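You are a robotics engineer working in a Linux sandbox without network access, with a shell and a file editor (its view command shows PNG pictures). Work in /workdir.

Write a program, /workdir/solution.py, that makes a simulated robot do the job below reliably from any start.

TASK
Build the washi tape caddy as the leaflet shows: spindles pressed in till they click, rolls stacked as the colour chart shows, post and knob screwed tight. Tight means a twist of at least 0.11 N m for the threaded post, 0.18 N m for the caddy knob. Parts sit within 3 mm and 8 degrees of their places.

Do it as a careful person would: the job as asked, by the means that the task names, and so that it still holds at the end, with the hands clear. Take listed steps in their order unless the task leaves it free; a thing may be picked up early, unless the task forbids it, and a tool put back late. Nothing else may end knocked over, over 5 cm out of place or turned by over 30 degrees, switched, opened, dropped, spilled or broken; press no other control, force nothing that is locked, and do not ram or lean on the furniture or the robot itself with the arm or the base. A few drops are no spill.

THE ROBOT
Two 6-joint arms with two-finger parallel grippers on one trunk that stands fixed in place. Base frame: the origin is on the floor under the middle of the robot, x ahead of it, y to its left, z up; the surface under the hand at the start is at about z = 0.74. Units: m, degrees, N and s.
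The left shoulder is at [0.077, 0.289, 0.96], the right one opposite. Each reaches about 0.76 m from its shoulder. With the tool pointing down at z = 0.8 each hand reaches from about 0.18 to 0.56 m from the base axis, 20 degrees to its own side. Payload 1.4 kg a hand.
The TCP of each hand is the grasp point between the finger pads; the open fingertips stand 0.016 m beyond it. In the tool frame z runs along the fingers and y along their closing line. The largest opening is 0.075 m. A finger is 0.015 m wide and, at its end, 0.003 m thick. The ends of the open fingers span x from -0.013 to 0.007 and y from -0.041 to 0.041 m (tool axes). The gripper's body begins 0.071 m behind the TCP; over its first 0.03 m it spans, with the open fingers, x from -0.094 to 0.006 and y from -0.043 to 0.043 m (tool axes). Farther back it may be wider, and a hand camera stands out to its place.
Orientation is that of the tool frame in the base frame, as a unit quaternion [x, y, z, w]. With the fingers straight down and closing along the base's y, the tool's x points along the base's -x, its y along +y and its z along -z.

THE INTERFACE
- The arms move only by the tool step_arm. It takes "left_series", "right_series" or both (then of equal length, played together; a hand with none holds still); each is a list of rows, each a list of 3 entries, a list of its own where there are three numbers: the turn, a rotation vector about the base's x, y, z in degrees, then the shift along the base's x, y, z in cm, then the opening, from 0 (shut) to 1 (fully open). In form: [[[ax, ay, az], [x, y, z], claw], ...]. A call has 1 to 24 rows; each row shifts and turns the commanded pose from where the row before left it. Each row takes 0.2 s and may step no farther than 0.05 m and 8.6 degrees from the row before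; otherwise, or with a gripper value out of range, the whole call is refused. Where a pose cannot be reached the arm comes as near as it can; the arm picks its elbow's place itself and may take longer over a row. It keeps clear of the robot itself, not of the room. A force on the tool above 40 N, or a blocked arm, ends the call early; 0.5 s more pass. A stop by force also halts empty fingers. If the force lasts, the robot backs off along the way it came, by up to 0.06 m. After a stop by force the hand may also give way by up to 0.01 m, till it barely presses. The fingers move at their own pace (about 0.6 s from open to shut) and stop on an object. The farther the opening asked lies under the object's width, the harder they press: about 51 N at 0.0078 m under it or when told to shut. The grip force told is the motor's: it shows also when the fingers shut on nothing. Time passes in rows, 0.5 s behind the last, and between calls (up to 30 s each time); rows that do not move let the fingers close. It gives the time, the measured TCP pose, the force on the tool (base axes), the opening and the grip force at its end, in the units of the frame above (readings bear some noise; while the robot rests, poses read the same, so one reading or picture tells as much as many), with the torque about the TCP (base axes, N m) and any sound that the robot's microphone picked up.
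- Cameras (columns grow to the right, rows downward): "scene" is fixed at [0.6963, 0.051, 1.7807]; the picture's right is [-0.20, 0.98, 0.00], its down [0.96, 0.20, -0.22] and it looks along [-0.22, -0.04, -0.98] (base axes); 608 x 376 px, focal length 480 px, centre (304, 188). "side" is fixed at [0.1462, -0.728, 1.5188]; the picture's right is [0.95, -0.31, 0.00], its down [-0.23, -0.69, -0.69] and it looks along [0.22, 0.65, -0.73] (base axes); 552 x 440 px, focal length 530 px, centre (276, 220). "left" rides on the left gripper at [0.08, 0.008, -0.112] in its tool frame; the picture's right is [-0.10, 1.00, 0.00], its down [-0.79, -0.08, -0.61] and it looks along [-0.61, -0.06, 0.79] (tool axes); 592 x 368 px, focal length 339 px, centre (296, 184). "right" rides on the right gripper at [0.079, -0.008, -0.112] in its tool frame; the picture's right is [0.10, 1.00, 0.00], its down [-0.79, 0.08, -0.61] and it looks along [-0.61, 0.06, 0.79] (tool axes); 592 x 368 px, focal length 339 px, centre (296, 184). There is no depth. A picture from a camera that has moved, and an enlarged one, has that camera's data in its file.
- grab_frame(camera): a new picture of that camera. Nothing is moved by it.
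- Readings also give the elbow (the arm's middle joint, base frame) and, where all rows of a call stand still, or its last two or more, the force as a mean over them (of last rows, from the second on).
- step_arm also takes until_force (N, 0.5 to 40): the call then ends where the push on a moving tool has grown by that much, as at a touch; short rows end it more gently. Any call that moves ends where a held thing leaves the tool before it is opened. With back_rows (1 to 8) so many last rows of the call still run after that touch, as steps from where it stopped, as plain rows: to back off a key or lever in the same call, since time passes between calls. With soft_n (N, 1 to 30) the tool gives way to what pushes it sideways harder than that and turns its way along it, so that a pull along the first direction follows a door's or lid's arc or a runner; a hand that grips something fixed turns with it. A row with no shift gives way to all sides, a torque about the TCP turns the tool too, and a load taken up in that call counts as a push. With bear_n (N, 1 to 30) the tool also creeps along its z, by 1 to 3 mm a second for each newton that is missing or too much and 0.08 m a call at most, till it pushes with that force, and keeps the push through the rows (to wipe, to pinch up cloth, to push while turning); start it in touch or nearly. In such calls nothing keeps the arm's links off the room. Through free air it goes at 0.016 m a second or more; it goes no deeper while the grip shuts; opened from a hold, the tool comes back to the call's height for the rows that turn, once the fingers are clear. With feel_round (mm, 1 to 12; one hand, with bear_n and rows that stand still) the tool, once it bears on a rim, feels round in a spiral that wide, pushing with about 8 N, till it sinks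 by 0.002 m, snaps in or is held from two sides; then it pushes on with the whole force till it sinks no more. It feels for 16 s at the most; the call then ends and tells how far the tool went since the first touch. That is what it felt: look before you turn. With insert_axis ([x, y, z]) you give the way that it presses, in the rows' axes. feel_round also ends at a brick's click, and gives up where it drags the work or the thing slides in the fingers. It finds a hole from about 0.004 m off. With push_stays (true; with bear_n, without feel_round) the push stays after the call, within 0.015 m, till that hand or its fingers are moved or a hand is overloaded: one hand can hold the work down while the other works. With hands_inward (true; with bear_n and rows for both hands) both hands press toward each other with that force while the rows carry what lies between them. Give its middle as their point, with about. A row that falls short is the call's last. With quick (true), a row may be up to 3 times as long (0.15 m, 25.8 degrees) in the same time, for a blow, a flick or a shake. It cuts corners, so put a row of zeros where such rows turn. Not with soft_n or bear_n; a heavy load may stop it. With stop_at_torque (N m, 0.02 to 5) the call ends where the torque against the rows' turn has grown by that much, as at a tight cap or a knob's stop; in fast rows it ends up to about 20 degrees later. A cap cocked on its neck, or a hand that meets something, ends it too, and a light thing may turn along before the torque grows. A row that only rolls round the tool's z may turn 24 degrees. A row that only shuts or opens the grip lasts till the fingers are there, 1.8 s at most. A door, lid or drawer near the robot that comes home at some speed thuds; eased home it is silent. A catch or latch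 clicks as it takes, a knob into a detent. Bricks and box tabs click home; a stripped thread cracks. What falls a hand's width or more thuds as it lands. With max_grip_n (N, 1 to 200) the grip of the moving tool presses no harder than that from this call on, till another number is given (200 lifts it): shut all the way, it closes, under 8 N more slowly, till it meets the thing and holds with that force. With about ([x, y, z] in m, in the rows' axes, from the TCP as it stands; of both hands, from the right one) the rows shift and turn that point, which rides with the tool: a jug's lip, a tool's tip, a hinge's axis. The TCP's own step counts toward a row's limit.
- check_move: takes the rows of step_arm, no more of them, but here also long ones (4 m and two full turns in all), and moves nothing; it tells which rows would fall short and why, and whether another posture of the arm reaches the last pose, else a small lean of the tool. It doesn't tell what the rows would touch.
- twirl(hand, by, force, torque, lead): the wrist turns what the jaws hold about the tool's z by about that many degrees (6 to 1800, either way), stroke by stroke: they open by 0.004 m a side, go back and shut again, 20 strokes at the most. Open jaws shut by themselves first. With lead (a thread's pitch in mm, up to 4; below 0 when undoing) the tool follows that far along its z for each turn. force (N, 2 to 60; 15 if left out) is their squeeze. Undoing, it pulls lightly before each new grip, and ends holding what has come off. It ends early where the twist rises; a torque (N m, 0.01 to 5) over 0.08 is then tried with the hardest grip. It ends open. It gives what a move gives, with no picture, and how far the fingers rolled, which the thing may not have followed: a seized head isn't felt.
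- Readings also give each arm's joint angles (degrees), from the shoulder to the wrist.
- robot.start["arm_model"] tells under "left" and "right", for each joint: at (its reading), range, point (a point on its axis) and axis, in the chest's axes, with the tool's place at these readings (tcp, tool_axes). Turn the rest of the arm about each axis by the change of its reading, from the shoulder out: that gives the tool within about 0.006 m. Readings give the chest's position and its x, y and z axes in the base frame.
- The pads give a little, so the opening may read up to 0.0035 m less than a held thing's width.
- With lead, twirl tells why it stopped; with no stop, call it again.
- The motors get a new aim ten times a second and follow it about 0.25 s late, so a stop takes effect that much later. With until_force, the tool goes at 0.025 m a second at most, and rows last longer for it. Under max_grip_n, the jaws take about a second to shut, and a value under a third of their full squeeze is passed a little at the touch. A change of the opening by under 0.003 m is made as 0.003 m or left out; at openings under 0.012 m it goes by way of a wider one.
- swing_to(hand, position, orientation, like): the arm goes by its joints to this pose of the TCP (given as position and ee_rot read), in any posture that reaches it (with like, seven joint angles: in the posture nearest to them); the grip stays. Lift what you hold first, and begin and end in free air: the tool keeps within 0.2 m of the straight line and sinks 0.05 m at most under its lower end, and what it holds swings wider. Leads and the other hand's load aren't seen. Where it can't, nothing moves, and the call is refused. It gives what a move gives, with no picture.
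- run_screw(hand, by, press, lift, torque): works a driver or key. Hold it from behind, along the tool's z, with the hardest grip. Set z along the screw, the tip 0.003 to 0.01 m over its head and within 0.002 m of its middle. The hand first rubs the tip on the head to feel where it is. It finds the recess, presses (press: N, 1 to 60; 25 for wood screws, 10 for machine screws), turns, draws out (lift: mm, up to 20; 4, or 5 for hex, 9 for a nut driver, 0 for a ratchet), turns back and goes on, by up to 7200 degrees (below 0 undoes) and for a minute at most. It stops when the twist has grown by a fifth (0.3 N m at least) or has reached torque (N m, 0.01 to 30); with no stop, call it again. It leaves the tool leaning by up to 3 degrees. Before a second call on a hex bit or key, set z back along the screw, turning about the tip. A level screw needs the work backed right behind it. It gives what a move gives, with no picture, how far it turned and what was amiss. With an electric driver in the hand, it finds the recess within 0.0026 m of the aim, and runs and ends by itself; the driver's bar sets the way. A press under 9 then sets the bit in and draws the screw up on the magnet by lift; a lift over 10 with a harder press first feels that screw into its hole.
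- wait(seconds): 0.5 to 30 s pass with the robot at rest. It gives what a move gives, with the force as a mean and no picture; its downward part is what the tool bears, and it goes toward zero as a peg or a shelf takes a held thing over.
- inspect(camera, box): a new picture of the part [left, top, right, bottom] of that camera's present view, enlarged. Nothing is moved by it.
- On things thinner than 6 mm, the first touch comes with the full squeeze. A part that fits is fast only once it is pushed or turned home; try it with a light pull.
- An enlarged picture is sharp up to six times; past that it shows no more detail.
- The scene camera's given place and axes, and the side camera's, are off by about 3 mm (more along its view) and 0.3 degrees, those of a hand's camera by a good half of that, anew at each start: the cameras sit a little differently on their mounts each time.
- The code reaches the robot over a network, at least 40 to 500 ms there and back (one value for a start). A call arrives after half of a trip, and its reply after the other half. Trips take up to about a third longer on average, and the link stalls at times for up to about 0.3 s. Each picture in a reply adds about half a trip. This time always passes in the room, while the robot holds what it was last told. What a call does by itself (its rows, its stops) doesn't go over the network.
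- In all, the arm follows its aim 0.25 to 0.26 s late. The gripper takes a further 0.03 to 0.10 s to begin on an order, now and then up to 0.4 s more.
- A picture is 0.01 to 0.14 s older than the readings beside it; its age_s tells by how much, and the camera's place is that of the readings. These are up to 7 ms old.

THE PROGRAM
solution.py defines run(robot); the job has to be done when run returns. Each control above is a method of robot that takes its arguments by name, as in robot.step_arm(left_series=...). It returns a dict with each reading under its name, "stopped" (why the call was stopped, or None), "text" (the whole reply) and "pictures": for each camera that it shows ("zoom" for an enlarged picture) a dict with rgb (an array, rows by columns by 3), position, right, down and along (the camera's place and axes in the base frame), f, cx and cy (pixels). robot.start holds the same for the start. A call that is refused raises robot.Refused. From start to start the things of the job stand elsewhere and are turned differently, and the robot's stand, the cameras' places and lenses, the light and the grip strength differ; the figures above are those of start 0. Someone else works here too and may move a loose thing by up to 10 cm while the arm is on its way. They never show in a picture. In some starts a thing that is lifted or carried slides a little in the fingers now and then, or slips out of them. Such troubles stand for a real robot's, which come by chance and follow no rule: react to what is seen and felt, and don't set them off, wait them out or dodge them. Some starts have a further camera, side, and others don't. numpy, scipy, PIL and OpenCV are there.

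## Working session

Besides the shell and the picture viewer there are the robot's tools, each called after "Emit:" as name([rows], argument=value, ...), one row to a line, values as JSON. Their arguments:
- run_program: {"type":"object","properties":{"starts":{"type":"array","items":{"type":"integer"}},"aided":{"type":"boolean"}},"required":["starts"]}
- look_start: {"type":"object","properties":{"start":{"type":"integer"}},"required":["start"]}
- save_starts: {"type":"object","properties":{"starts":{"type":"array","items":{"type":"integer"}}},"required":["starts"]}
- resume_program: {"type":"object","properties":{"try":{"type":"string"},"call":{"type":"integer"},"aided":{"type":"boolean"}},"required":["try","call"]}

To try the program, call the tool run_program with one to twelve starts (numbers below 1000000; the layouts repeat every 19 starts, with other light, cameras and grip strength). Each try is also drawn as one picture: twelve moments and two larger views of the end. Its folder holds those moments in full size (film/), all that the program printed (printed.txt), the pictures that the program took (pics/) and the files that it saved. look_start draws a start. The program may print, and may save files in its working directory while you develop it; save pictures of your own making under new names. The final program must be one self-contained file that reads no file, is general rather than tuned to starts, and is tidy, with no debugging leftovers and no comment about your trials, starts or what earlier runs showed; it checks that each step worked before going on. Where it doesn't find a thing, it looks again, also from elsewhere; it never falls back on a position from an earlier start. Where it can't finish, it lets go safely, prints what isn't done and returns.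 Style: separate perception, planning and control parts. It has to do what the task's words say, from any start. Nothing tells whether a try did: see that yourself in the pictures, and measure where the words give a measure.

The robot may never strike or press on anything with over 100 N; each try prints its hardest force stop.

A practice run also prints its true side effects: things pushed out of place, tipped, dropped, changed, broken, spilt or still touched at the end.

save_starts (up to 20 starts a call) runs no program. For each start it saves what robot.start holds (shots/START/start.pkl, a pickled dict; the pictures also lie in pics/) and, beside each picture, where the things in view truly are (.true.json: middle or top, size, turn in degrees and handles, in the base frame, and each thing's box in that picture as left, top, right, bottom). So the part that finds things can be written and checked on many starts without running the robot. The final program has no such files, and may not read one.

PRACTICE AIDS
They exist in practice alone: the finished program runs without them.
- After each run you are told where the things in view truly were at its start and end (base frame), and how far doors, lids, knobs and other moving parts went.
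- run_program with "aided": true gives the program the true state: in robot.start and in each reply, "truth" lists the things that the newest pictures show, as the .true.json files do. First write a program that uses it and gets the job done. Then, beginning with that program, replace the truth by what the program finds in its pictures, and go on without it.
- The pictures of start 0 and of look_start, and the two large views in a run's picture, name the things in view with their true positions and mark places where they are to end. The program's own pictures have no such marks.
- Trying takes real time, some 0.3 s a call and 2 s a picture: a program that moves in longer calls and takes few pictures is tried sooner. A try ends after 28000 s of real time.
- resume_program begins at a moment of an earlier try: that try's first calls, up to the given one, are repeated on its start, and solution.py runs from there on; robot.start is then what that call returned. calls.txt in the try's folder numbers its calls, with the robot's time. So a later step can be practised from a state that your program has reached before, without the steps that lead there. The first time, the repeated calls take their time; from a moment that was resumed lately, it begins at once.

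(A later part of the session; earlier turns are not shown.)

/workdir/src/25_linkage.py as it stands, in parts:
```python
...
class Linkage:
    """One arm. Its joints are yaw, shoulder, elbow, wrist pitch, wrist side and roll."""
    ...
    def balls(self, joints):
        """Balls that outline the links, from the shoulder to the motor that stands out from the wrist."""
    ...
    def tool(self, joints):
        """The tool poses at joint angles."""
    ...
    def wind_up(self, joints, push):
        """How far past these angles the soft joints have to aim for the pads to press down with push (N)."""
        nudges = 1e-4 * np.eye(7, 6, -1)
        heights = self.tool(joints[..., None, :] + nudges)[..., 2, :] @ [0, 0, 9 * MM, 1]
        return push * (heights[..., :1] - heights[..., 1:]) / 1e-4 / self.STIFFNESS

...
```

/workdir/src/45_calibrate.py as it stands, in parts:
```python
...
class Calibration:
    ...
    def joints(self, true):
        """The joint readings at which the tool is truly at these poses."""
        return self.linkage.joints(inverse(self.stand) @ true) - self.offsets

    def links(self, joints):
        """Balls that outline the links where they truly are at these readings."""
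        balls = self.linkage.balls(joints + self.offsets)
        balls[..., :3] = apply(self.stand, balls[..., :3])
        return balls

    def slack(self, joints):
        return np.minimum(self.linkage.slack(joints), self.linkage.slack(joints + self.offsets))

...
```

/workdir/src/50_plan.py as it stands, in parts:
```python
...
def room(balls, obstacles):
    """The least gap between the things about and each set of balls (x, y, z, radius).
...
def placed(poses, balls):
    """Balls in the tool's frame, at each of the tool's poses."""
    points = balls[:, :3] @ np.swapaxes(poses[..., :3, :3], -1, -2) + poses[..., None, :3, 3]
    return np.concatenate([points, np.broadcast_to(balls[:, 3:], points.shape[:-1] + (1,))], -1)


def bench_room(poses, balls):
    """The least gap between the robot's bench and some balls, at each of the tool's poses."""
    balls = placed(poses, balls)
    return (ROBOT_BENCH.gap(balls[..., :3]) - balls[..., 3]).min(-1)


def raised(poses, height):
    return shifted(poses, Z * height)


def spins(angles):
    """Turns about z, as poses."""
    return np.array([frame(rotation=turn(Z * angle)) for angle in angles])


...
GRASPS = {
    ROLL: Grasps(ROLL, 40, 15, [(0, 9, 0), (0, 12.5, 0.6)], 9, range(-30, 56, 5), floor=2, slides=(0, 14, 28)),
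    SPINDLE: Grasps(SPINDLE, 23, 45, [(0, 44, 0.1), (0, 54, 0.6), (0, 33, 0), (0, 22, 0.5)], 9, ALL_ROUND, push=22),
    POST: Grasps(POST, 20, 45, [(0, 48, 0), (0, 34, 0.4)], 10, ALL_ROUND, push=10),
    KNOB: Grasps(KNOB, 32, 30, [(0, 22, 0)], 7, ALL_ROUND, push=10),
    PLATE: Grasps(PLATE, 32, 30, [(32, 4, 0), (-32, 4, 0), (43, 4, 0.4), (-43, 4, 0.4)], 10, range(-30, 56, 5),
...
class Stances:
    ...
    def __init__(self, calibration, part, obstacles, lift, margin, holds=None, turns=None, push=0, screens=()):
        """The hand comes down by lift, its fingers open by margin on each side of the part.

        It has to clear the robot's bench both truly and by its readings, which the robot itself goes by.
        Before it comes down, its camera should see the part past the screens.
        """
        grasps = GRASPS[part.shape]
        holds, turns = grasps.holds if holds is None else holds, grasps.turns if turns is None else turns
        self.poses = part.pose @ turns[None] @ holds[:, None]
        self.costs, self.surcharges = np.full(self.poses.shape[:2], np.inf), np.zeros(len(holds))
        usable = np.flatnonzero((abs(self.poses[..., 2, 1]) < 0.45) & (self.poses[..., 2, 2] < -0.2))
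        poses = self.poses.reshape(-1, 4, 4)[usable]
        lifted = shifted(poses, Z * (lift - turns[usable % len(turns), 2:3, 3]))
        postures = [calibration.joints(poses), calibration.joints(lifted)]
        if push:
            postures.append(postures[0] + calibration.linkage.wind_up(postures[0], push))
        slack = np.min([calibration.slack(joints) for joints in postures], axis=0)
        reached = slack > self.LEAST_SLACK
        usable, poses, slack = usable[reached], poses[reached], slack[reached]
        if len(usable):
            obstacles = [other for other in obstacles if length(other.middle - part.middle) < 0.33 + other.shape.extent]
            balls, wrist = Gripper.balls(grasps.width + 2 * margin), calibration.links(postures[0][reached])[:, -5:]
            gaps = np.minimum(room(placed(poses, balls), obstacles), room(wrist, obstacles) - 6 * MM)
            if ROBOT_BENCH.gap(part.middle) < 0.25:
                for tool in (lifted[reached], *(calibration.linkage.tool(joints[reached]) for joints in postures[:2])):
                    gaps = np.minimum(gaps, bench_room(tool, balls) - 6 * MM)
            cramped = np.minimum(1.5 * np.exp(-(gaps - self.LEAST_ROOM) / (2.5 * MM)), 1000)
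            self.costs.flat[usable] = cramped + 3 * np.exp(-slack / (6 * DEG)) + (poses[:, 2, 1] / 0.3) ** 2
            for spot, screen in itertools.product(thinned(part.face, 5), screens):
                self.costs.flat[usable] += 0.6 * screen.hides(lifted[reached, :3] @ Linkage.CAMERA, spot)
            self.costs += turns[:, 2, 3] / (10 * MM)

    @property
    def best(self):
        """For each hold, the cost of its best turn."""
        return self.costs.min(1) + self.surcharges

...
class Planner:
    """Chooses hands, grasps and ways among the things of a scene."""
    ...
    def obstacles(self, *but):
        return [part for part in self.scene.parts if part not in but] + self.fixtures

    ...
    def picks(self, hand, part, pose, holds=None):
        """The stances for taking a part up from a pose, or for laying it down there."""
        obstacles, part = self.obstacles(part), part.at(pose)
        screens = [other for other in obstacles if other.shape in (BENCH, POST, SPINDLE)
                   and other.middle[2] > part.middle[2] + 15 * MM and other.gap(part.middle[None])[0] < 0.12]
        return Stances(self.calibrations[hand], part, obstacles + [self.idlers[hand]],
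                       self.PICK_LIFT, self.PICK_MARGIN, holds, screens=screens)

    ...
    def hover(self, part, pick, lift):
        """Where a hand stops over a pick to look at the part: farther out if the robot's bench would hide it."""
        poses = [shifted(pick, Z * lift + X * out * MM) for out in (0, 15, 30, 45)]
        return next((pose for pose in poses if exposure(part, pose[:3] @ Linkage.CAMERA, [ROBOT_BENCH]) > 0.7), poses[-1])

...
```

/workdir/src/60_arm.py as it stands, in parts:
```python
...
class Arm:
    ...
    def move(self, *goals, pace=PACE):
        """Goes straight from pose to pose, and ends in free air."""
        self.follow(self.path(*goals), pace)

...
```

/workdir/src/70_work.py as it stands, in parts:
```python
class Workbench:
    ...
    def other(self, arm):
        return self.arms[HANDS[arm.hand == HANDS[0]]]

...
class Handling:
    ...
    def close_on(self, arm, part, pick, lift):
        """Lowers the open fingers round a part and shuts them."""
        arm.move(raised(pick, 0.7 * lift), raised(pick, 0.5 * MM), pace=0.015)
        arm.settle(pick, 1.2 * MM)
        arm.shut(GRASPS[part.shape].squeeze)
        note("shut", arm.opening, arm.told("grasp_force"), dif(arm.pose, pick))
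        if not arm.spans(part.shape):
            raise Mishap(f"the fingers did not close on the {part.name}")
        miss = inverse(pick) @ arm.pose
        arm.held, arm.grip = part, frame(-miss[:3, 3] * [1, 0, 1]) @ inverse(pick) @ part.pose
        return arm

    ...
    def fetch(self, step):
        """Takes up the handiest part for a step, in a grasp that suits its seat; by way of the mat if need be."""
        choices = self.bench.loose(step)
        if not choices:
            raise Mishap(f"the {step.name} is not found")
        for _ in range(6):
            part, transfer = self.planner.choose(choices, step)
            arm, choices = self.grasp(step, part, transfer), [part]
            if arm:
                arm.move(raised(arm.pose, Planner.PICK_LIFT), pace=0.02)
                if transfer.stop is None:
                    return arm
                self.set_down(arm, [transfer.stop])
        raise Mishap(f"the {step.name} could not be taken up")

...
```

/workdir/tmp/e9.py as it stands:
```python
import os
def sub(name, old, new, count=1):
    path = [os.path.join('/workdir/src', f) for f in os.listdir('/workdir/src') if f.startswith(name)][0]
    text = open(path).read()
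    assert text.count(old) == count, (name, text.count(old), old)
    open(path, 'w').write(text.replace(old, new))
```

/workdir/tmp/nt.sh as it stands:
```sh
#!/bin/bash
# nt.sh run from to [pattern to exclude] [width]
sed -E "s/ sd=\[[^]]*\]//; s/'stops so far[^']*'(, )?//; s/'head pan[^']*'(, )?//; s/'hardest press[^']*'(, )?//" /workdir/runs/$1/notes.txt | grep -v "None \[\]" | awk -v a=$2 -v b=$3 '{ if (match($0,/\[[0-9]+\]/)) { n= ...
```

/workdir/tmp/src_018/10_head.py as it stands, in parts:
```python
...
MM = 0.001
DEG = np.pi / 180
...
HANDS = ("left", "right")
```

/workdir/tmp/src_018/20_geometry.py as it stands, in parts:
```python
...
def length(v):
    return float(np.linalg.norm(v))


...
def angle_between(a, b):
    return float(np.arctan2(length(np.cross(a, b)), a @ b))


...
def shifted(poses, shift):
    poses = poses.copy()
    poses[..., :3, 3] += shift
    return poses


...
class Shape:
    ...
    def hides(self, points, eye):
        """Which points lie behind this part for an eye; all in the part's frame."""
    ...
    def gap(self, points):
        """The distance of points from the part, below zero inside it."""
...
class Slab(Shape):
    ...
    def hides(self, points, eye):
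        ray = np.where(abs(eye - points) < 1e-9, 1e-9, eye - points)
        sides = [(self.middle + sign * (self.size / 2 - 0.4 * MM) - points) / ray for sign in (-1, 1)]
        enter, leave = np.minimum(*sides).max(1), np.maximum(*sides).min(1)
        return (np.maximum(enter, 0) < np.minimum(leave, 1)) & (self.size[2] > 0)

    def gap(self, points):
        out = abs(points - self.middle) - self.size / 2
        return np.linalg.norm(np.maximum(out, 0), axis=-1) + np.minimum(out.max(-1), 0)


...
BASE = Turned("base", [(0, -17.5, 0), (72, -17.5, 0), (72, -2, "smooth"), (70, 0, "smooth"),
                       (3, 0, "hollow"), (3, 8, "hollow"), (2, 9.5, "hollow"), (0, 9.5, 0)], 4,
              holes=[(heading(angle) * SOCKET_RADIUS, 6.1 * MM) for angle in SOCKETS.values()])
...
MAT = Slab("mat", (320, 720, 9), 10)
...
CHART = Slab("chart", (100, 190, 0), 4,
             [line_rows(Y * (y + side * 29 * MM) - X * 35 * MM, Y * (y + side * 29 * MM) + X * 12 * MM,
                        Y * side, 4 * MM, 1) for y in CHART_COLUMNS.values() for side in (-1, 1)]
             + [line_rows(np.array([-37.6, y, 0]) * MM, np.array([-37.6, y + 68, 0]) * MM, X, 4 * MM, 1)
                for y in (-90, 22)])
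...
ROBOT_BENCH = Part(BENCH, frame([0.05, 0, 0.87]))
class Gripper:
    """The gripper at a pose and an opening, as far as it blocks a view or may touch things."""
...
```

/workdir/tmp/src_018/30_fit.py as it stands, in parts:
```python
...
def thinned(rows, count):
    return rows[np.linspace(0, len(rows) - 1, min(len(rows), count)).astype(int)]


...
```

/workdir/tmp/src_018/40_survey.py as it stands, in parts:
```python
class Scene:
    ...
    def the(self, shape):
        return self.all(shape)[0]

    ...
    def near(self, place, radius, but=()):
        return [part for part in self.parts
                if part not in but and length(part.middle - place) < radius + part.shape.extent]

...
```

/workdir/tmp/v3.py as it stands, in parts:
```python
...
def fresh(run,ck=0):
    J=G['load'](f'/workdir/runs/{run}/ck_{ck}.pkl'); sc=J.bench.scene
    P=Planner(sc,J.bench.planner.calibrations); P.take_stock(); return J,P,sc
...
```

```bash
cd /workdir/tmp && cat > v4.py <<'EOF'
from v3 import *
def cost(P,p):
    st={h:P.picks(h,p,p.pose) for h in HANDS}; h=min(HANDS,key=lambda h:st[h].best.min()); k=st[h].best.argmin(); return st[h].best.min(),h,st[h].pose(k)
for run,ck,name in (('018_start47',8,'red roll'),('018_start47',0,'red roll'),('018_start47',13,'blue roll'),('018_start51',13,'blue roll'),('018_start56',17,'knob'),('018_start43',9,'orange roll'),('016_start30',3,'spindle')):
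    J,P,sc=fresh(run,ck); p=[q for q in sc.parts if q.name==name and q not in J.bench.assembly][0]
    c,h,pose=cost(P,p); print(run,ck,name,p.middle*100,'axis',p.axis,h,round(c,1),'lean',round(angle_between(pose[:3,2],-Z)/DEG),'z',pose[:3,2],'x',pose[:3,0],'joints',P.calibrations[h].joints(pose)/DEG)
    all_=list(sc.parts)
    for q in sc.near(p.middle,.15,[p]):
        if q.shape in (MAT,CHART): continue
        sc.parts=[r for r in all_ if r is not q]; c2=cost(P,p)[0]; sc.parts=all_
        if c2<.9*c: print('    without',q.name,q.middle*100,round(c2,1),'own cost',round(cost(P,q)[0],1) if q.shape in GRASPS else None)
    sc.parts=[r for r in all_ if r.shape in (MAT,CHART,BASE) or r is p]; print('    alone',round(cost(P,p)[0],1)); sc.parts=all_
EOF
python v4.py
```

```text
018_start47 8 red roll [22.31 30.37 75.2 ] axis [-0.44  0.05  0.9 ] left 784.9 lean 24 z [ 0.15  0.38 -0.91] x [-0.6   0.77  0.22] joints [-29.24  17.96 152.99  12.35  24.08  26.49]
    alone 784.9
018_start47 0 red roll [22.31 30.37 75.2 ] axis [-0.44  0.05  0.9 ] left 784.9 lean 24 z [ 0.15  0.38 -0.91] x [-0.6   0.77  0.22] joints [-29.24  17.96 152.99  12.35  24.08  26.49]
    alone 784.9
018_start47 13 blue roll [ 17.12 -18.03  74.75] axis [ 0. -0.  1.] right 16.4 lean 25 z [-0.43  0.   -0.9 ] x [-0.9  -0.    0.43] joints [ 28.45  35.87 125.73  45.13  10.07  19.56]
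    without knob [ 25.93 -14.92  76.65] 12.3 own cost 0.0
    alone 12.3
018_start51 13 blue roll [ 24.07 -25.53  75.45] axis [-0.39  0.01  0.92] right 31.7 lean 30 z [ 0.18  0.46 -0.87] x [-0.47  0.82  0.34] joints [-20.98  21.15 155.58   4.08  31.35  45.77]
    alone 31.7
018_start56 17 knob [18.45 -6.67 75.77] axis [-0. -0.  1.] right 34.7 lean 45 z [-0.66 -0.24 -0.71] x [-0.67 -0.24  0.71] joints [45.69 63.75 80.46 79.13 19.17 20.91]
    alone 13.2
018_start43 9 orange roll [18.31 33.17 74.74] axis [-0.  0.  1.] left 10.3 lean 30 z [-0.47  0.17 -0.87] x [-0.81  0.3   0.5 ] joints [ -2.9   36.56 131.45  43.36  10.37  14.85]
    without green roll [28.42 29.67 75.64] 3.0 own cost 0.2
    alone 3.0
016_start30 3 spindle [60.61  2.68 76.06] axis [ 1.   -0.05  0.  ] right 12.2 lean 48 z [ 0.72  0.21 -0.66] x [-0.69  0.27 -0.67] joints [ 32.26  68.65  58.28   4.91 -13.34  35.43]
    without rack [61.08 12.96 75.49] 0.9 own cost None
    alone 0.9
```

```bash
cd /workdir/tmp && cat > v5.py <<'EOF'
from v3 import *
def why(P,p,h,n=4):
    st=P.picks(h,p,p.pose); cal=P.calibrations[h]; obs=P.obstacles(p)
    order=np.argsort(st.costs.ravel())[:n]
    for i in order:
        pose=st.poses.reshape(-1,4,4)[i]; j=cal.joints(pose); balls=Gripper.balls(GRASPS[p.shape].width+.012); w=cal.links(j)[-5:]
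        pb=placed(pose,balls); g={o.name:(o.gap(pb[:,:3])-pb[:,3]).min()*1000 for o in obs}; g['table']=(pb[:,2]-pb[:,3]-.74).min()*1000
        gw={o.name:(o.gap(w[:,:3])-w[:,3]).min()*1000 for o in obs}
        lifted=raised(pose,.045)
        print(f'  {st.costs.ravel()[i]:.1f} lean {angle_between(pose[:3,2],-Z)/DEG:.0f} slack {cal.slack(j)/DEG:.0f} {cal.slack(cal.joints(lifted))/DEG:.0f} hand',{k:round(v,1) for k,v in g.items() if v<12},'wrist',{k:round(v,1) for k,v in gw.items() if v<18},'bench',[round(bench_room(t,balls)*1000,1) for t in (lifted,cal.linkage.tool(j),cal.linkage.tool(cal.joints(lifted)))])
if __name__=='__main__':
  for run,ck,name,h in (('018_start47',8,'red roll','left'),('018_start47',13,'blue roll','right'),('018_start51',13,'blue roll','right'),('018_start56',17,'knob','right'),('018_start43',9,'orange roll','left')):
    J,P,sc=fresh(run,ck); p=[q for q in sc.parts if q.name==name and q not in J.bench.assembly][0]
    print(run,name,p.middle*100); why(P,p,h)
EOF
python v5.py | sed 's/np.float64//g'; cd ..; tmp/nt.sh 018_start47 330 352 "" 150;  tmp/nt.sh 018_start51 520 545 "" 150 | grep -A6 "STEP blue"
```

```text
018_start47 red roll [22.31 30.37 75.2 ]
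  784.9 lean 24 slack 12 3 hand {'mat': (6.2), "robot's bench": (-6.6), 'table': (-2.5)} wrist {"robot's bench": (13.6)} bench [(-4.2), (-5.4), (5.5)]
  1002.1 lean 52 slack 9 6 hand {'mat': (5.1), "robot's bench": (-71.4), 'table': (-28.6)} wrist {"robot's bench": (-65.0)} bench [(-65.5), (-70.4), (-66.8)]
  1002.1 lean 52 slack 9 6 hand {'mat': (3.8), "robot's bench": (-70.1), 'table': (-29.9)} wrist {"robot's bench": (-63.7)} bench [(-66.8), (-69.1), (-68.1)]
  1002.4 lean 45 slack 8 6 hand {'mat': (6.5), "robot's bench": (-66.7), 'table': (-15.8)} wrist {"robot's bench": (-65.5)} bench [(-50.3), (-67.8), (-51.7)]
018_start47 blue roll [ 17.12 -18.03  74.75]
  16.4 lean 25 slack 22 15 hand {'knob': (-2.3), "robot's bench": (5.2), 'table': (1.9)} wrist {} bench [(3.6), (18.6), (6.5)]
  26.7 lean 25 slack 21 15 hand {'knob': (-3.0), "robot's bench": (6.8), 'table': (3.5)} wrist {} bench [(2.1), (20.2), (6.4)]
  28.6 lean 20 slack 20 14 hand {'knob': (-1.3), "robot's bench": (1.9), 'table': (1.9)} wrist {} bench [(2.6), (14.9), (6.5)]
  30.2 lean 20 slack 20 14 hand {'knob': (-1.4), "robot's bench": (3.3), 'table': (3.8)} wrist {} bench [(1.8), (16.6), (5.6)]
018_start51 blue roll [ 24.07 -25.53  75.45]
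  31.7 lean 30 slack 19 16 hand {'mat': (9.7), "robot's bench": (1.5), 'table': (0.4)} wrist {"robot's bench": (14.5)} bench [(7.8), (6.9), (16.1)]
  36.4 lean 7 slack 17 10 hand {'mat': (4.8), "robot's bench": (1.1), 'table': (11.3)} wrist {} bench [(46.1), (2.0), (46.3)]
  37.7 lean 26 slack 21 15 hand {'mat': (9.0), "robot's bench": (1.0), 'table': (1.4)} wrist {} bench [(15.1), (5.8), (22.7)]
  40.6 lean 8 slack 18 11 hand {'mat': (2.3), "robot's bench": (0.8), 'table': (9.7)} wrist {} bench [(45.8), (2.2), (46.5)]
018_start56 knob [18.45 -6.67 75.77]
  34.7 lean 45 slack 9 3 hand {'mat': (-0.7), 'chart': (0.8), 'table': (-1.2)} wrist {'mat': (13.9), 'chart': (14.5), 'base': (15.3), 'plate': (10.4), 'red roll': (10.3), 'yellow roll': (3.1), 'orange roll': (5.4), 'pink roll': (1.3)} bench [(4.0), (32.4), (3.9)]
  359.9 lean 45 slack 41 40 hand {'mat': (-1.2), 'chart': (0.8), "robot's bench": (4.8), 'table': (-1.5)} wrist {'plate': (16.6), 'green roll': (14.4)} bench [(-4.7), (7.1), (-2.9)]
  952.6 lean 0 slack 44 48 hand {"robot's bench": (-7.1)} wrist {} bench [(-2.1), (0.6), (4.3)]
  963.2 lean 0 slack 46 49 hand {"robot's bench": (-7.2)} wrist {} bench [(6.0), (0.8), (11.2)]
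018_start43 orange roll [18.31 33.17 74.74]
  10.3 lean 30 slack 12 5 hand {'mat': (9.1), 'green roll': (3.6), "robot's bench": (9.3), 'table': (1.9)} wrist {'knob': (17.9)} bench [(4.7), (18.1), (5.5)]
  11.2 lean 30 slack 11 4 hand {'mat': (9.0), 'green roll': (3.2), "robot's bench": (9.3), 'table': (1.9)} wrist {} bench [(4.7), (17.2), (4.5)]
  14.1 lean 30 slack 12 5 hand {'mat': (10.5), 'green roll': (3.6), "robot's bench": (10.7), 'table': (3.4)} wrist {} bench [(3.8), (19.4), (4.6)]
  14.3 lean 25 slack 9 3 hand {'green roll': (6.0), "robot's bench": (7.6), 'table': (1.9)} wrist {} bench [(4.0), (14.9), (5.0)]
[331] follow sup=0.82/1022 d=[-0. 0. -0.66 0.29 -2.25 -0. ]
[339] doubted []
[343] pick red roll left 8.688 sup=0.90/126 d=[ 0.56 -4.23 0. -3.63 1.05 2.68]
[345] shut 0.0395 13.2 [-0.09 0.44 -0.24 -0.7 -0.21 -0.16]
[347] place 0.8381 lean 30
[349] follow sup=0.70/972 d=[-0. 0. -0.14 -0.12 -0.02 -0. ]
[350] held sup=0.82/249 d=[-4.42 2.44 -0.06 0.71 0.61 0.02] near 10.63 10.6 0.3151
[350] place 0.9477 lean 25.1
[352] follow sup=0.68/972 d=[-0. 0. 0. 0.05 0.02 -0.01]
```

```bash
cd /workdir/tmp && cat > v6.py <<'EOF'
from v3 import *
def table(P,p,h,n=7):
    st=P.picks(h,p,p.pose); cal=P.calibrations[h]; obs=P.obstacles(p)+[P.idlers[h]]
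    poses=st.poses.reshape(-1,4,4); poses=poses[(abs(poses[:,2,1])<.45)&(poses[:,2,2]<-.2)]
    j=cal.joints(poses); ok=cal.slack(j)>2.5*DEG; poses,j=poses[ok],j[ok]
    balls=Gripper.balls(GRASPS[p.shape].width+.012)
    hand=room(placed(poses,balls),obs); wrist=room(cal.links(j)[:,-5:],obs)-.006; rd=bench_room(cal.linkage.tool(j),balls)-.006
    g=np.min([hand,wrist,rd],0); sl=cal.slack(j)
    c=1.5*np.exp(-(g-.003)/.0025)+3*np.exp(-sl/(6*DEG))
    for i in np.argsort(c)[:n]:
        pose=poses[i]; out=[]
        for sh in (0,.3,.6,1):
            back=np.cross(Z,pose[:3,1]); back*=np.sign(back[0]); l=shifted(pose,.045*(Z+sh*back)); jl=cal.joints(l)
            out.append(f'{min(bench_room(l,balls),bench_room(cal.linkage.tool(jl),balls))*1000-6:.0f}/{cal.slack(jl)/DEG:.0f}')
        print(f'  {h} {c[i]:.1f} lean {angle_between(pose[:3,2],-Z)/DEG:.0f} z {pose[:3,2]} slack {sl[i]/DEG:.0f} hand {hand[i]*1000:.1f} wrist {wrist[i]*1000:.1f} read {rd[i]*1000:.1f} lifted',*out)
for run,ck,name in (('018_start47',13,'blue roll'),('018_start51',13,'blue roll'),('018_start56',17,'knob'),('016_start37',0,'knob'),('018_start43',9,'orange roll')):
    J,P,sc=fresh(run,ck); p=[q for q in sc.parts if q.name==name and q not in J.bench.assembly][0]
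    print(run,name,p.middle*100,sc.the(BASE).pose[:3,3]*100)
    for h in HANDS: table(P,p,h,4)
EOF
python v6.py; cd ..; tmp/nt.sh 018_start51 400 560 "follow|held|peck|seated" 120 | grep -A9 "STEP blue"; tmp/nt.sh 016_start37 1 5000 "follow|held|peck|seated" 120 | grep -A9 "STEP knob"
```

```text
018_start47 blue roll [ 17.12 -18.03  74.75] [44.67 -3.62 76.65]
  left 2.9 lean 30 z [-0.47 -0.17 -0.86] slack 18 hand 1.5 wrist 24.0 read 6.3 lifted -11/17 -1/15 10/12 26/8
  left 3.9 lean 30 z [-0.47 -0.17 -0.86] slack 18 hand 0.7 wrist 24.0 read 4.8 lifted -11/17 -1/15 11/12 26/8
  left 12.0 lean 25 z [-0.4  -0.14 -0.91] slack 20 hand -2.2 wrist 24.0 read 3.3 lifted -11/19 -2/17 10/15 26/11
  left 16.4 lean 20 z [-0.34 -0.06 -0.94] slack 6 hand -2.8 wrist 24.0 read 2.0 lifted -9/3 2/-1 15/-8 31/-22
  right 2.8 lean 30 z [-0.47 -0.17 -0.86] slack 21 hand 1.5 wrist 24.0 read 10.0 lifted -11/14 -1/17 10/20 26/19
  right 3.3 lean 30 z [-0.47  0.17 -0.86] slack 25 hand 1.1 wrist 24.0 read 13.3 lifted -11/20 -1/21 10/22 26/24
  right 3.9 lean 30 z [-0.47 -0.17 -0.86] slack 21 hand 0.7 wrist 24.0 read 10.6 lifted -11/15 -1/17 11/20 26/19
  right 5.7 lean 30 z [-0.47  0.17 -0.86] slack 25 hand -0.3 wrist 24.0 read 13.1 lifted -11/20 -1/21 11/22 26/24
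018_start51 blue roll [ 24.07 -25.53  75.45] [43.74  2.13 76.67]
  left 41.4 lean 23 z [ 0.05 -0.39 -0.92] slack 7 hand -5.2 wrist -2.4 read -3.0 lifted 17/7 26/8 34/9 45/11
  left 69.5 lean 23 z [ 0.05 -0.39 -0.92] slack 7 hand -6.6 wrist -1.9 read -3.8 lifted 18/7 26/8 35/9 44/11
  left 311.7 lean 20 z [ 0.11 -0.33 -0.94] slack 5 hand -9.8 wrist -10.0 read -10.3 lifted 13/5 22/7 30/8 39/10
  left 505.6 lean 20 z [ 0.11 -0.33 -0.94] slack 5 hand -11.3 wrist -9.7 read -11.5 lifted 14/5 23/7 31/8 37/10
  right 30.1 lean 30 z [ 0.18  0.46 -0.87] slack 19 hand -4.5 wrist 2.5 read 0.9 lifted 2/16 7/15 11/15 17/16
  right 36.0 lean 7 z [-0.12 -0.01 -0.99] slack 17 hand -4.9 wrist 24.0 read -4.0 lifted 40/10 41/14 45/19 54/24
  right 36.3 lean 26 z [ 0.11  0.43 -0.9 ] slack 21 hand -5.0 wrist 22.2 read -0.2 lifted 9/15 16/15 23/16 32/18
  right 40.2 lean 8 z [-0.11  0.08 -0.99] slack 18 hand -5.2 wrist 24.0 read -3.8 lifted 40/11 41/15 45/19 53/24
018_start56 knob [18.45 -6.67 75.77] [43.04 -7.28 76.62]
  left 8.9 lean 45 z [-0.45 -0.54 -0.71] slack 18 hand -1.4 wrist 22.0 read 4.3 lifted -11/18 -4/22 4/25 14/29
  left 28.9 lean 45 z [-0.54 -0.45 -0.71] slack 33 hand 0.9 wrist -4.4 read 14.3 lifted -7/33 0/36 9/39 21/42
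  left 58.3 lean 45 z [-0.35 -0.61 -0.71] slack 3 hand -2.2 wrist 24.0 read -6.1 lifted -15/3 -8/7 -2/10 7/15
  left 371.1 lean 50 z [-0.72 -0.26 -0.64] slack 4 hand -10.8 wrist 24.0 read -3.2 lifted -9/4 4/1 17/-1 33/-4
  right 4.9 lean 45 z [-0.61 -0.35 -0.71] slack 5 hand 0.9 wrist 8.7 read 20.7 lifted -5/-1 4/-4 13/-7 27/-13
  right 8.1 lean 45 z [-0.45  0.54 -0.71] slack 41 hand -1.2 wrist 8.4 read 1.1 lifted -11/40 -4/42 4/44 14/46
  right 33.6 lean 45 z [-0.66 -0.24 -0.71] slack 9 hand 0.8 wrist -4.7 read 26.4 lifted -2/3 8/0 18/-3 34/-8
  right 202.4 lean 45 z [-0.35  0.61 -0.71] slack 31 hand -2.0 wrist 24.0 read -9.3 lifted -15/31 -8/32 -2/34 7/36
016_start37 knob [19.06 -6.19 75.77] [44.06 -7.11 76.62]
  left 3.9 lean 45 z [-0.66 -0.24 -0.71] slack 33 hand 0.6 wrist 13.3 read 25.1 lifted -2/27 8/25 21/22 38/18
  left 3.9 lean 45 z [-0.7  -0.12 -0.71] slack 20 hand 0.6 wrist 6.6 read 30.6 lifted 0/15 12/12 25/9 43/5
  left 4.0 lean 45 z [-0.61 -0.35 -0.71] slack 43 hand 0.6 wrist 23.2 read 18.5 lifted -5/41 4/38 16/36 31/32
  left 4.0 lean 45 z [-0.54 -0.46 -0.71] slack 32 hand 0.5 wrist 24.0 read 11.3 lifted -6/32 1/35 11/38 24/42
  right 3.6 lean 45 z [-0.45  0.54 -0.71] slack 41 hand 0.8 wrist 23.4 read 0.9 lifted -8/40 -3/42 5/44 16/46
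  right 3.7 lean 45 z [-0.54  0.45 -0.71] slack 46 hand 0.7 wrist 19.7 read 9.3 lifted -8/46 -0/43 10/40 24/37
  right 3.8 lean 45 z [-0.61  0.35 -0.71] slack 43 hand 0.7 wrist 7.6 read 17.0 lifted -5/36 3/33 15/31 31/28
  right 3.8 lean 45 z [-0.66  0.24 -0.71] slack 34 hand 0.7 wrist 2.3 read 23.0 lifted -4/27 8/25 20/23 37/19
018_start43 orange roll [18.31 33.17 74.74] [42.87  7.73 76.63]
  left 1.6 lean 30 z [-0.47  0.17 -0.87] slack 12 hand 3.6 wrist 13.3 read 13.4 lifted -2/5 10/8 21/12 36/15
  left 1.7 lean 30 z [-0.43 -0.25 -0.87] slack 11 hand 3.5 wrist 24.0 read 7.4 lifted -6/4 4/8 15/11 29/15
  left 1.7 lean 30 z [-0.47  0.17 -0.87] slack 12 hand 3.3 wrist 11.9 read 12.1 lifted -1/5 10/9 22/12 37/16
  left 1.8 lean 30 z [-0.43 -0.25 -0.87] slack 11 hand 3.3 wrist 24.0 read 7.4 lifted -6/4 4/8 15/11 30/16
  right 1963808.0 lean 55 z [-0.41  0.71 -0.57] slack 16 hand -32.2 wrist 14.4 read -31.7 lifted -30/15 -23/21 -17/25 -8/31
  right 1963860.1 lean 55 z [-0.41  0.71 -0.57] slack 16 hand -32.2 wrist 14.6 read -31.6 lifted -30/15 -23/21 -17/25 -8/31
  right 2350737.1 lean 45 z [-0.24  0.66 -0.71] slack 8 hand -31.6 wrist -2.0 read -32.7 lifted -33/5 -30/14 -25/21 -21/28
  right 2387099.9 lean 50 z [-0.38  0.66 -0.64] slack 6 hand -32.7 wrist 11.5 read -32.6 lifted -32/4 -25/12 -19/17 -10/24
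[505] STEP blue roll 1010
[507] pick blue roll right 33.47 sup=0.90/88 d=[-1.32 -0.94 -0.01 -3.5 -0.52 2.86]
 [510] stopped in row 1 (right hand): the force on the tool passed its limit at 40 N (the readings are from after the st
[510] MISHAP the right arm was stopped: stopped in row 1 (right hand): the force on the tool passed its limit at 40 N (t
[510] STEP blue roll 1025
[516] follow sup=0.66/1301 d=[-0. -0. 0.59 -2.05 4.08 0. ]
[525] doubted []
[529] pick blue roll right 18.63 sup=0.88/95 d=[ 0.78 -0.42 0. -2.48 0.26 2.62]
[533] shut 0.0396 13 [ 0.28 -0.14 -0. -0.36 0.32 -0.26]
[535] anchor left sup=0.69/1126 d=[-0.58 0.15 0.46 -1.79 -2.84 2.71]
[535] place 1.166 lean 30
[537] follow sup=0.70/1126 d=[-0. 0. -0.05 0.01 -0.05 -0. ]
[538] anchor right sup=0.75/883 d=[ 0.05 -0.11 0.11 -1.8 -1.34 1.32]
[538] held sup=0.86/217 d=[ 0.47 0.57 -0.44 -0.14 0.16 1.07] near 10.46 10.32 0.2188
```

```bash
cd /workdir/tmp && cat > ea2.py <<'EOF'
from e9 import sub
sub('50', '''def spins(angles):''', '''def backed(poses, heights):
    """Where a hand is on its way down to some poses: above, or behind its fingers if they point under the robot's bench."""
    fingers = poses[..., :3, 2]
    slanting = (fingers[..., 0] < 0) & (ROBOT_BENCH.gap(poses[..., :3, 3]) < 0.11)
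    way = Z + slanting[..., None] * fingers * [1, 1, 0] / np.minimum(fingers[..., 2:], -0.7)
    return shifted(poses, way * np.asarray(heights)[..., None])


def spins(angles):''')
sub('50', '''        lifted = shifted(poses, Z * (lift - turns[usable % len(turns), 2:3, 3]))
        postures = [calibration.joints(poses), calibration.joints(lifted)]
        if push:
            postures.append(postures[0] + calibration.linkage.wind_up(postures[0], push))
        slack = np.min([calibration.slack(joints) for joints in postures], axis=0)
        reached = slack > self.LEAST_SLACK
        usable, poses, slack = usable[reached], poses[reached], slack[reached]
        if len(usable):
            obstacles = [other for other in obstacles if length(other.middle - part.middle) < 0.33 + other.shape.extent]
            balls, wrist = Gripper.balls(grasps.width + 2 * margin), calibration.links(postures[0][reached])[:, -5:]
            gaps = np.minimum(room(placed(poses, balls), obstacles), room(wrist, obstacles) - 6 * MM)
            if ROBOT_BENCH.gap(part.middle) < 0.25:
                for tool in (lifted[reached], *(calibration.linkage.tool(joints[reached]) for joints in postures[:2])):
                    gaps = np.minimum(gaps, bench_room(tool, balls) - 6 * MM)
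            cramped = np.minimum(1.5 * np.exp(-(gaps - self.LEAST_ROOM) / (2.5 * MM)), 1000)
            self.costs.flat[usable] = cramped + 3 * np.exp(-slack / (6 * DEG)) + (poses[:, 2, 1] / 0.3) ** 2
            for spot, screen in itertools.product(thinned(part.face, 5), screens):
                self.costs.flat[usable] += 0.6 * screen.hides(lifted[reached, :3] @ Linkage.CAMERA, spot)
            self.costs += turns[:, 2, 3] / (10 * MM)
''', '''        stages = np.array([backed(poses, share * (lift - turns[usable % len(turns), 2, 3])) for share in (0, 0.5, 1)])
        postures = calibration.joints(stages)
        slack = calibration.slack(postures).min(0)
        if push:
            slack = np.minimum(slack, calibration.slack(postures[0] + calibration.linkage.wind_up(postures[0], push)))
        reached = slack > self.LEAST_SLACK
        usable, stages, postures, slack = usable[reached], stages[:, reached], postures[:, reached], slack[reached]
        if len(usable):
            obstacles = [other for other in obstacles if length(other.middle - part.middle) < 0.33 + other.shape.extent]
            gaps = self.gaps(calibration, stages, postures, Gripper.balls(grasps.width + 2 * margin), obstacles)
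            cramped = np.minimum(1.5 * np.exp(-(gaps - self.LEAST_ROOM) / (2.5 * MM)), 1000)
            self.costs.flat[usable] = cramped + 3 * np.exp(-slack / (6 * DEG)) + (stages[0, :, 2, 1] / 0.3) ** 2
            for spot, screen in itertools.product(thinned(part.face, 5), screens):
                self.costs.flat[usable] += 0.6 * screen.hides(stages[-1, :, :3] @ Linkage.CAMERA, spot)
            self.costs += turns[:, 2, 3] / (10 * MM)

    @staticmethod
    def gaps(calibration, stages, postures, balls, obstacles):
        """The least room for hand and wrist at each pose; near the robot's bench, also on the way down to it.

        They have to clear that bench both truly and by their readings, which the robot itself goes by.
        """
        distance, gaps = ROBOT_BENCH.gap(stages[0, :, :3, 3]).min(), []
        for poses, joints in zip(stages, postures):
            if not gaps or distance < 0.11:
                gaps += [room(placed(poses, balls), obstacles), room(calibration.links(joints)[:, -5:], obstacles) - 6 * MM]
            if distance < 0.25:
                gaps += [bench_room(tool, balls) - 6 * MM for tool in (poses, calibration.linkage.tool(joints))]
        return np.min(gaps, axis=0)
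''')
sub('50', '''        It has to clear the robot's bench both truly and by its readings, which the robot itself goes by.
        Before it comes down''', '''        Before it comes down''')
sub('50', "9, range(-30, 56, 5), floor=2", "9, range(-55, 56, 5), floor=2")
sub('50', "poses = [shifted(pick, Z * lift + X * out * MM) for out in (0, 15, 30, 45)]", "poses = [shifted(backed(pick, lift), X * out * MM) for out in (0, 15, 30, 45)]")
sub('70', "arm.move(raised(pick, 0.7 * lift), raised(pick, 0.5 * MM), pace=0.015)", "arm.move(backed(pick, 0.7 * lift), backed(pick, 0.5 * MM), pace=0.015)")
sub('70', "arm.move(raised(arm.pose, Planner.PICK_LIFT), pace=0.02)", "arm.move(backed(arm.pose, Planner.PICK_LIFT), pace=0.02)")
EOF
python ea2.py; cat ../src/45_calibrate.py | sed -n 1,60p; python v4.py
```

```text
def locate_camera(parts, view, blockers, wide):
    """Where a camera truly is, from known parts in its picture: (pose, fit).

    With wide, the view's own pose may be off by ten degrees.
    """
    pivot = view.eye + view.pose[:3, 2] * 0.14
    starts = rough_motions(parts, view, blockers, pivot) if wide else [None]
    fits = [fit_edges(parts, [view], pivot, spread(4, 12), 8 * MM, blockers, start) for start in starts]
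    fit = max(fits, key=lambda fit: fit.support)
    return inverse(fit.motion) @ view.pose, fit


def rough_motions(parts, view, blockers, pivot):
    """The likeliest few turns of the parts about the eye that lay their edges on the picture's."""
    spots = np.stack(np.meshgrid(*(np.arange(1, side, 2.0) for side in view.size)), -1)
    field = np.pad(edge_field(view.tones(spots, 2.2), 0.05), 1)
    rows = visible_edges(parts, view.eye)
    rows = thinned(rows[view.shows(rows[:, :3], -40)], 500)
    if len(rows) < 20:
        return [None]
    _, normals = picture_normals(view, rows)
    weights = ((normals[:, 1] - 1j * normals[:, 0]) ** 2).astype(np.complex64)
    for blocker in blockers:
        far = view.eye + 0.4 * np.dstack([(spots - view.centre) / view.focal, np.ones(spots.shape[:2])]) @ view.pose[:3, :3].T
        field[1:-1, 1:-1][blocker.hides(far.reshape(-1, 3), view.eye).reshape(spots.shape[:2])] = 0
    pans = np.arange(-11, 11.1, 0.8) * DEG
    turns = Rotation.from_rotvec([(a, b, 0) for a in pans for b in pans]).as_matrix().astype(np.float32)
    found = []
    for roll, depth in itertools.product(np.arange(-9, 10, 2) * DEG, (-0.015, 0, 0.015)):
        local = (view.local(rows[:, :3]) @ turn(Z * roll).T + Z * depth).astype(np.float32)
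        moved = turns @ local.T
        pixels = (view.focal * moved[:, :2] / moved[:, 2:] + view.centre[:, None]) / 2 + 1
        column, row = (np.clip(pixels[:, k], 0, field.shape[1 - k] - 1).astype(int) for k in (0, 1))
        scores = (field[row, column] @ weights).real
        best = turns[scores.argmax()].astype(float)
        found.append((scores.max(), view.pose @ frame(best @ Z * depth, best @ turn(Z * roll)) @ inverse(view.pose)))
    found.sort(key=lambda pair: -pair[0])
    return [difference(motion @ frame(pivot), frame(pivot)) for _, motion in found[:3]]


class Calibration:
    """How one arm truly stands when its motors give a reading, learnt from its camera.

    The unknowns are an offset of each joint, the place of the arm on its stand and that of
    the camera on the hand.
    """

    PRIOR = np.r_[[4 * DEG] * 6, [0.8 * DEG] * 3, [8 * MM] * 3, [0.2 * DEG] * 3, [0.2 * MM] * 2, 0.4 * MM]

    def __init__(self, linkage, camera):
        self.linkage, self.told_camera, self.mount = linkage, camera, camera
        self.sightings, self.mountings, self.covariance = [], [], np.diag(self.PRIOR ** 2)
        self.adopt(np.zeros(18))

    def adopt(self, values):
        self.values, self.offsets = values, values[:6]
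        self.stand = twist(values[6:12], self.linkage.origin)
        self.camera = twist(values[12:], np.zeros(3)) @ self.mount

    def true(self, read):
018_start47 8 red roll [22.31 30.37 75.2 ] axis [-0.44  0.05  0.9 ] left 0.4 lean 24 z [-0.4   0.08 -0.91] x [-0.9   0.14  0.41] joints [ -3.29  34.93 125.5   43.57   3.63   7.36]
    alone 0.4
018_start47 0 red roll [22.31 30.37 75.2 ] axis [-0.44  0.05  0.9 ] left 0.4 lean 24 z [-0.4   0.08 -0.91] x [-0.9   0.14  0.41] joints [ -3.29  34.93 125.5   43.57   3.63   7.36]
    alone 0.4
018_start47 13 blue roll [ 17.12 -18.03  74.75] axis [ 0. -0.  1.] right 3.2 lean 35 z [-0.5   0.29 -0.82] x [-0.71  0.41  0.58] joints [ 14.99  39.27 129.49  42.57  22.18  32.63]
    without knob [ 25.93 -14.92  76.65] 1.4 own cost 0.0
    alone 1.4
018_start51 13 blue roll [ 24.07 -25.53  75.45] axis [-0.39  0.01  0.92] right 0.6 lean 17 z [-0.29 -0.01 -0.96] x [-0.96  0.    0.29] joints [ 10.1   31.4  126.26  40.03   4.05  12.18]
    alone 0.6
018_start56 17 knob [18.45 -6.67 75.77] axis [-0. -0.  1.] right 8.1 lean 45 z [-0.45  0.54 -0.71] x [-0.46  0.54  0.71] joints [ 26.89  38.44 134.48  21.25  44.81  74.34]
    alone 3.5
018_start43 9 orange roll [18.31 33.17 74.74] axis [-0.  0.  1.] left 1.4 lean 35 z [-0.5  -0.29 -0.82] x [-0.71 -0.41  0.57] joints [ 21.02  42.45 124.37  50.62  -2.92  -7.6 ]
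    without green roll [28.42 29.67 75.64] 1.2 own cost 0.2
    alone 1.2
016_start30 3 spindle [60.61  2.68 76.06] axis [ 1.   -0.05  0.  ] right 12.2 lean 48 z [ 0.72  0.21 -0.66] x [-0.69  0.27 -0.67] joints [ 32.26  68.65  58.28   4.91 -13.34  35.43]
    without rack [61.08 12.96 75.49] 0.9 own cost None
    alone 0.9
```

```bash
cd /workdir/tmp && python - <<'EOF'
from e9 import sub
sub('50', "ALL_ROUND = [*range(-135, -44, 10)", "ALL_ROUND = [*range(-135, -24, 10)")
EOF
(python v3.py 016_start20 016_start22 016_start25 016_start28 016_start29 016_start30 016_start32 016_start34 016_start36 016_start37 > v2a.txt 2>&1 &  python v3.py 018_start31 018_start35 018_start47 018_start51 018_start52 018_start56 018_start46 018_start53 018_start40 018_start38 018_start45 018_start43 > v2b.txt 2>&1; wait); cat v2a.txt v2b.txt; python v4.py | grep -A1 knob
```

```text
016_start20 1 [0.49 0.03] right spindle R 37s
016_start22 3 [ 0.55 -0.06] right spindle R 18s
016_start25 6 [ 0.54 -0.07] right spindle 7.4R(3.4,0.0); black roll R 29s
016_start28 9 [ 0.44 -0.03] left spindle R; right spindle R 79s
016_start29 10 [ 0.49 -0.07] left spindle R; right spindle R 45s
016_start30 11 [ 0.54 -0.08] back spindle R; left spindle 5.6R(1.9,0.0); right spindle 11.5R(7.2,0.0); black roll R 83s
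016_start32 13 [0.45 0.03] right spindle 5.1R(0.8,0.0) 71s
016_start34 15 [0.44 0.07]  40s
016_start36 17 [ 0.54 -0.01] right spindle 6.1(2.8,0.0); black roll 5.5R(1.1,1.7); brown roll R 46s
016_start37 18 [ 0.44 -0.07]  33s
018_start31 12 [ 0.54 -0.08] right spindle R; black roll R 26s
018_start35 16 [ 0.49 -0.07]  20s
018_start47 9 [ 0.43 -0.03] left spindle R; right spindle 6.0R(1.4,0.0) 78s
018_start51 13 [0.44 0.02]  30s
018_start52 14 [ 0.55 -0.12] right spindle 6.2R(1.6,0.0) 30s
018_start56 18 [ 0.43 -0.08]  34s
018_start46 8 [ 0.59 -0.07] left spindle R; right spindle R; black roll 7.2R(3.8,2.0) 18s
018_start53 15 [0.43 0.07]  35s
018_start40 2 [ 0.64 -0.07] back spindle 5.5R(0.5,0.5); right spindle R; black roll 7.6R(0.7,4.0); black roll 6.1(0.8,4.0); orange roll R; pink roll R; green roll R; plate 10.1(0.3,0.7) 54s
018_start38 0 [ 0.54 -0.07] left spindle R; right spindle R 24s
018_start45 7 [0.54 0.09] brown roll R; white roll 5.0R(2.8,0.9) 24s
018_start43 5 [0.44 0.08] right spindle 6.5R(1.9,0.0) 76s
    without knob [ 25.93 -14.92  76.65] 1.4 own cost 0.0
    alone 1.4
--
018_start56 17 knob [18.45 -6.67 75.77] axis [-0. -0.  1.] right 0.1 lean 25 z [-0.41  0.08 -0.91] x [-0.89  0.16  0.42] joints [ 41.04  37.9  115.74  43.97  20.58  50.74]
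    alone 0.1
```

```bash
cd /workdir && grep -H "slipped out\|left the tool" runs/*/notes.txt | cut -c1-220 | head -30; grep -h "MISHAP" runs/016*/notes.txt runs/018*/notes.txt | sed 's/^\[[0-9]*\] //' | cut -c1-70 | sed 's/\(black\|brown\|grey\|white\|red\|orange\|yellow\|pink\|purple\|blue\|teal\|green\) roll/roll/' | sort | uniq -c | sort -rn
```

```text
runs/012_start4/notes.txt:   [153] stopped in row 6 (right hand): the held thing left the tool; the commanded pose is now the measured one ['stopped in row 6 (right hand): the held thing left the tool; the commanded pose
runs/012_start4/notes.txt:[153]   rolled [  2.73  -1.37 -21.14   5.75  10.83   2.41] stopped in row 6 (right hand): the held thing left the tool; the commanded pose is now the measured one [-0.7, -0.5, -0.4] [0.03, 0.01,
runs/012_start4/notes.txt:   [159] stopped in row 8 (right hand): the held thing left the tool; the commanded pose is now the measured one ['stopped in row 8 (right hand): the held thing left the tool; the commanded pose
runs/012_start4/notes.txt:[159]   rolled [  3.5   -2.09 -28.08   7.59  12.52   3.1 ] stopped in row 8 (right hand): the held thing left the tool; the commanded pose is now the measured one [-0.7, 0.6, 0.2] [0.09, -0.04, 
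runs/012_start4/notes.txt:   [165] stopped in row 12 (right hand): the held thing left the tool; the commanded pose is now the measured one ['stopped in row 12 (right hand): the held thing left the tool; the commanded po
runs/012_start4/notes.txt:[165]   rolled [  4.29  -2.72 -46.1   13.6   11.7    1.12] stopped in row 12 (right hand): the held thing left the tool; the commanded pose is now the measured one [0.4, 0.3, 0.3] [0.11, -0.08, 
runs/012_start4/notes.txt:   [171] stopped in row 12 (right hand): the held thing left the tool; the commanded pose is now the measured one ['stopped in row 12 (right hand): the held thing left the tool; the commanded po
runs/012_start4/notes.txt:[171]   rolled [  4.06  -2.88 -43.02  12.9   11.08   2.63] stopped in row 12 (right hand): the held thing left the tool; the commanded pose is now the measured one [0.7, 0.5, -0.4] [0.1, -0.09, 
runs/012_start4/notes.txt:   [177] stopped in row 4 (right hand): the held thing left the tool; the commanded pose is now the measured one ['stopped in row 4 (right hand): the held thing left the tool; the commanded pose
runs/012_start4/notes.txt:[177]   rolled [  2.91  -0.23 -13.8    2.4   11.04  -2.68] stopped in row 4 (right hand): the held thing left the tool; the commanded pose is now the measured one [-1.7, -0.3, 0.0] [0.07, -0.04,
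runs/012_start4/notes.txt:   [183] stopped in row 12 (right hand): the held thing left the tool; the commanded pose is now the measured one ['stopped in row 12 (right hand): the held thing left the tool; the commanded po
runs/012_start4/notes.txt:[183]   rolled [  3.6   -3.17 -45.4   15.23  11.45  -0.03] stopped in row 12 (right hand): the held thing left the tool; the commanded pose is now the measured one [0.0, -0.2, 0.5] [0.04, 0.01, 
runs/012_start4/notes.txt:   [189] stopped in row 4 (right hand): the held thing left the tool; the commanded pose is now the measured one ['stopped in row 4 (right hand): the held thing left the tool; the commanded pose
runs/012_start4/notes.txt:[189]   rolled [  3.12  -0.99 -13.67   2.75  10.76  -2.07] stopped in row 4 (right hand): the held thing left the tool; the commanded pose is now the measured one [-2.4, -1.2, 0.0] [0.15, -0.06,
runs/012_start8/notes.txt:   [110] stopped in row 5 (right hand): the held thing left the tool; the commanded pose is now the measured one ['stopped in row 5 (right hand): the held thing left the tool; the commanded pose
runs/014_start7/notes.txt:   [382] stopped in row 4 (left hand): the held thing left the tool; the commanded pose is now the measured one ['stopped in row 4 (left hand): the held thing left the tool; the commanded pose i
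runs/014_start7/notes.txt:[382] MISHAP the left arm was stopped: stopped in row 4 (left hand): the held thing left the tool; the commanded pose is now the measured one
      9 MISHAP the plate can't be laid down
      8 MISHAP the base is not found
      7 MISHAP the roll is not where it was
      6 MISHAP the plate does not go on
      6 MISHAP the left arm was stopped: out of reach
      5 MISHAP the spindle does not go on
      4 MISHAP the back spindle is not seen to be home
      3 MISHAP the roll does not go on
      3 MISHAP the left spindle is not seen to be home
      3 MISHAP no hand can get at the spindle
      2 MISHAP the spindle is not where it was
      2 MISHAP the right spindle is not found
      2 MISHAP the fingers did not close on the spindle
      1 MISHAP the spindle sits badly in the hand
      1 MISHAP the spindle is not seen in the hand
      1 MISHAP the roll is not seen to be home
      1 MISHAP the right spindle is not seen to be home
      1 MISHAP the right hand has met something
      1 MISHAP the right arm was stopped: stopped in row 4 (right hand): the a
      1 MISHAP the right arm was stopped: stopped in row 1 (right hand): the f
      1 MISHAP the left arm was stopped: stopped in row 1 (left hand): the for
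      1 MISHAP the base is not where it was
      1 MISHAP no hand can get at the roll
```

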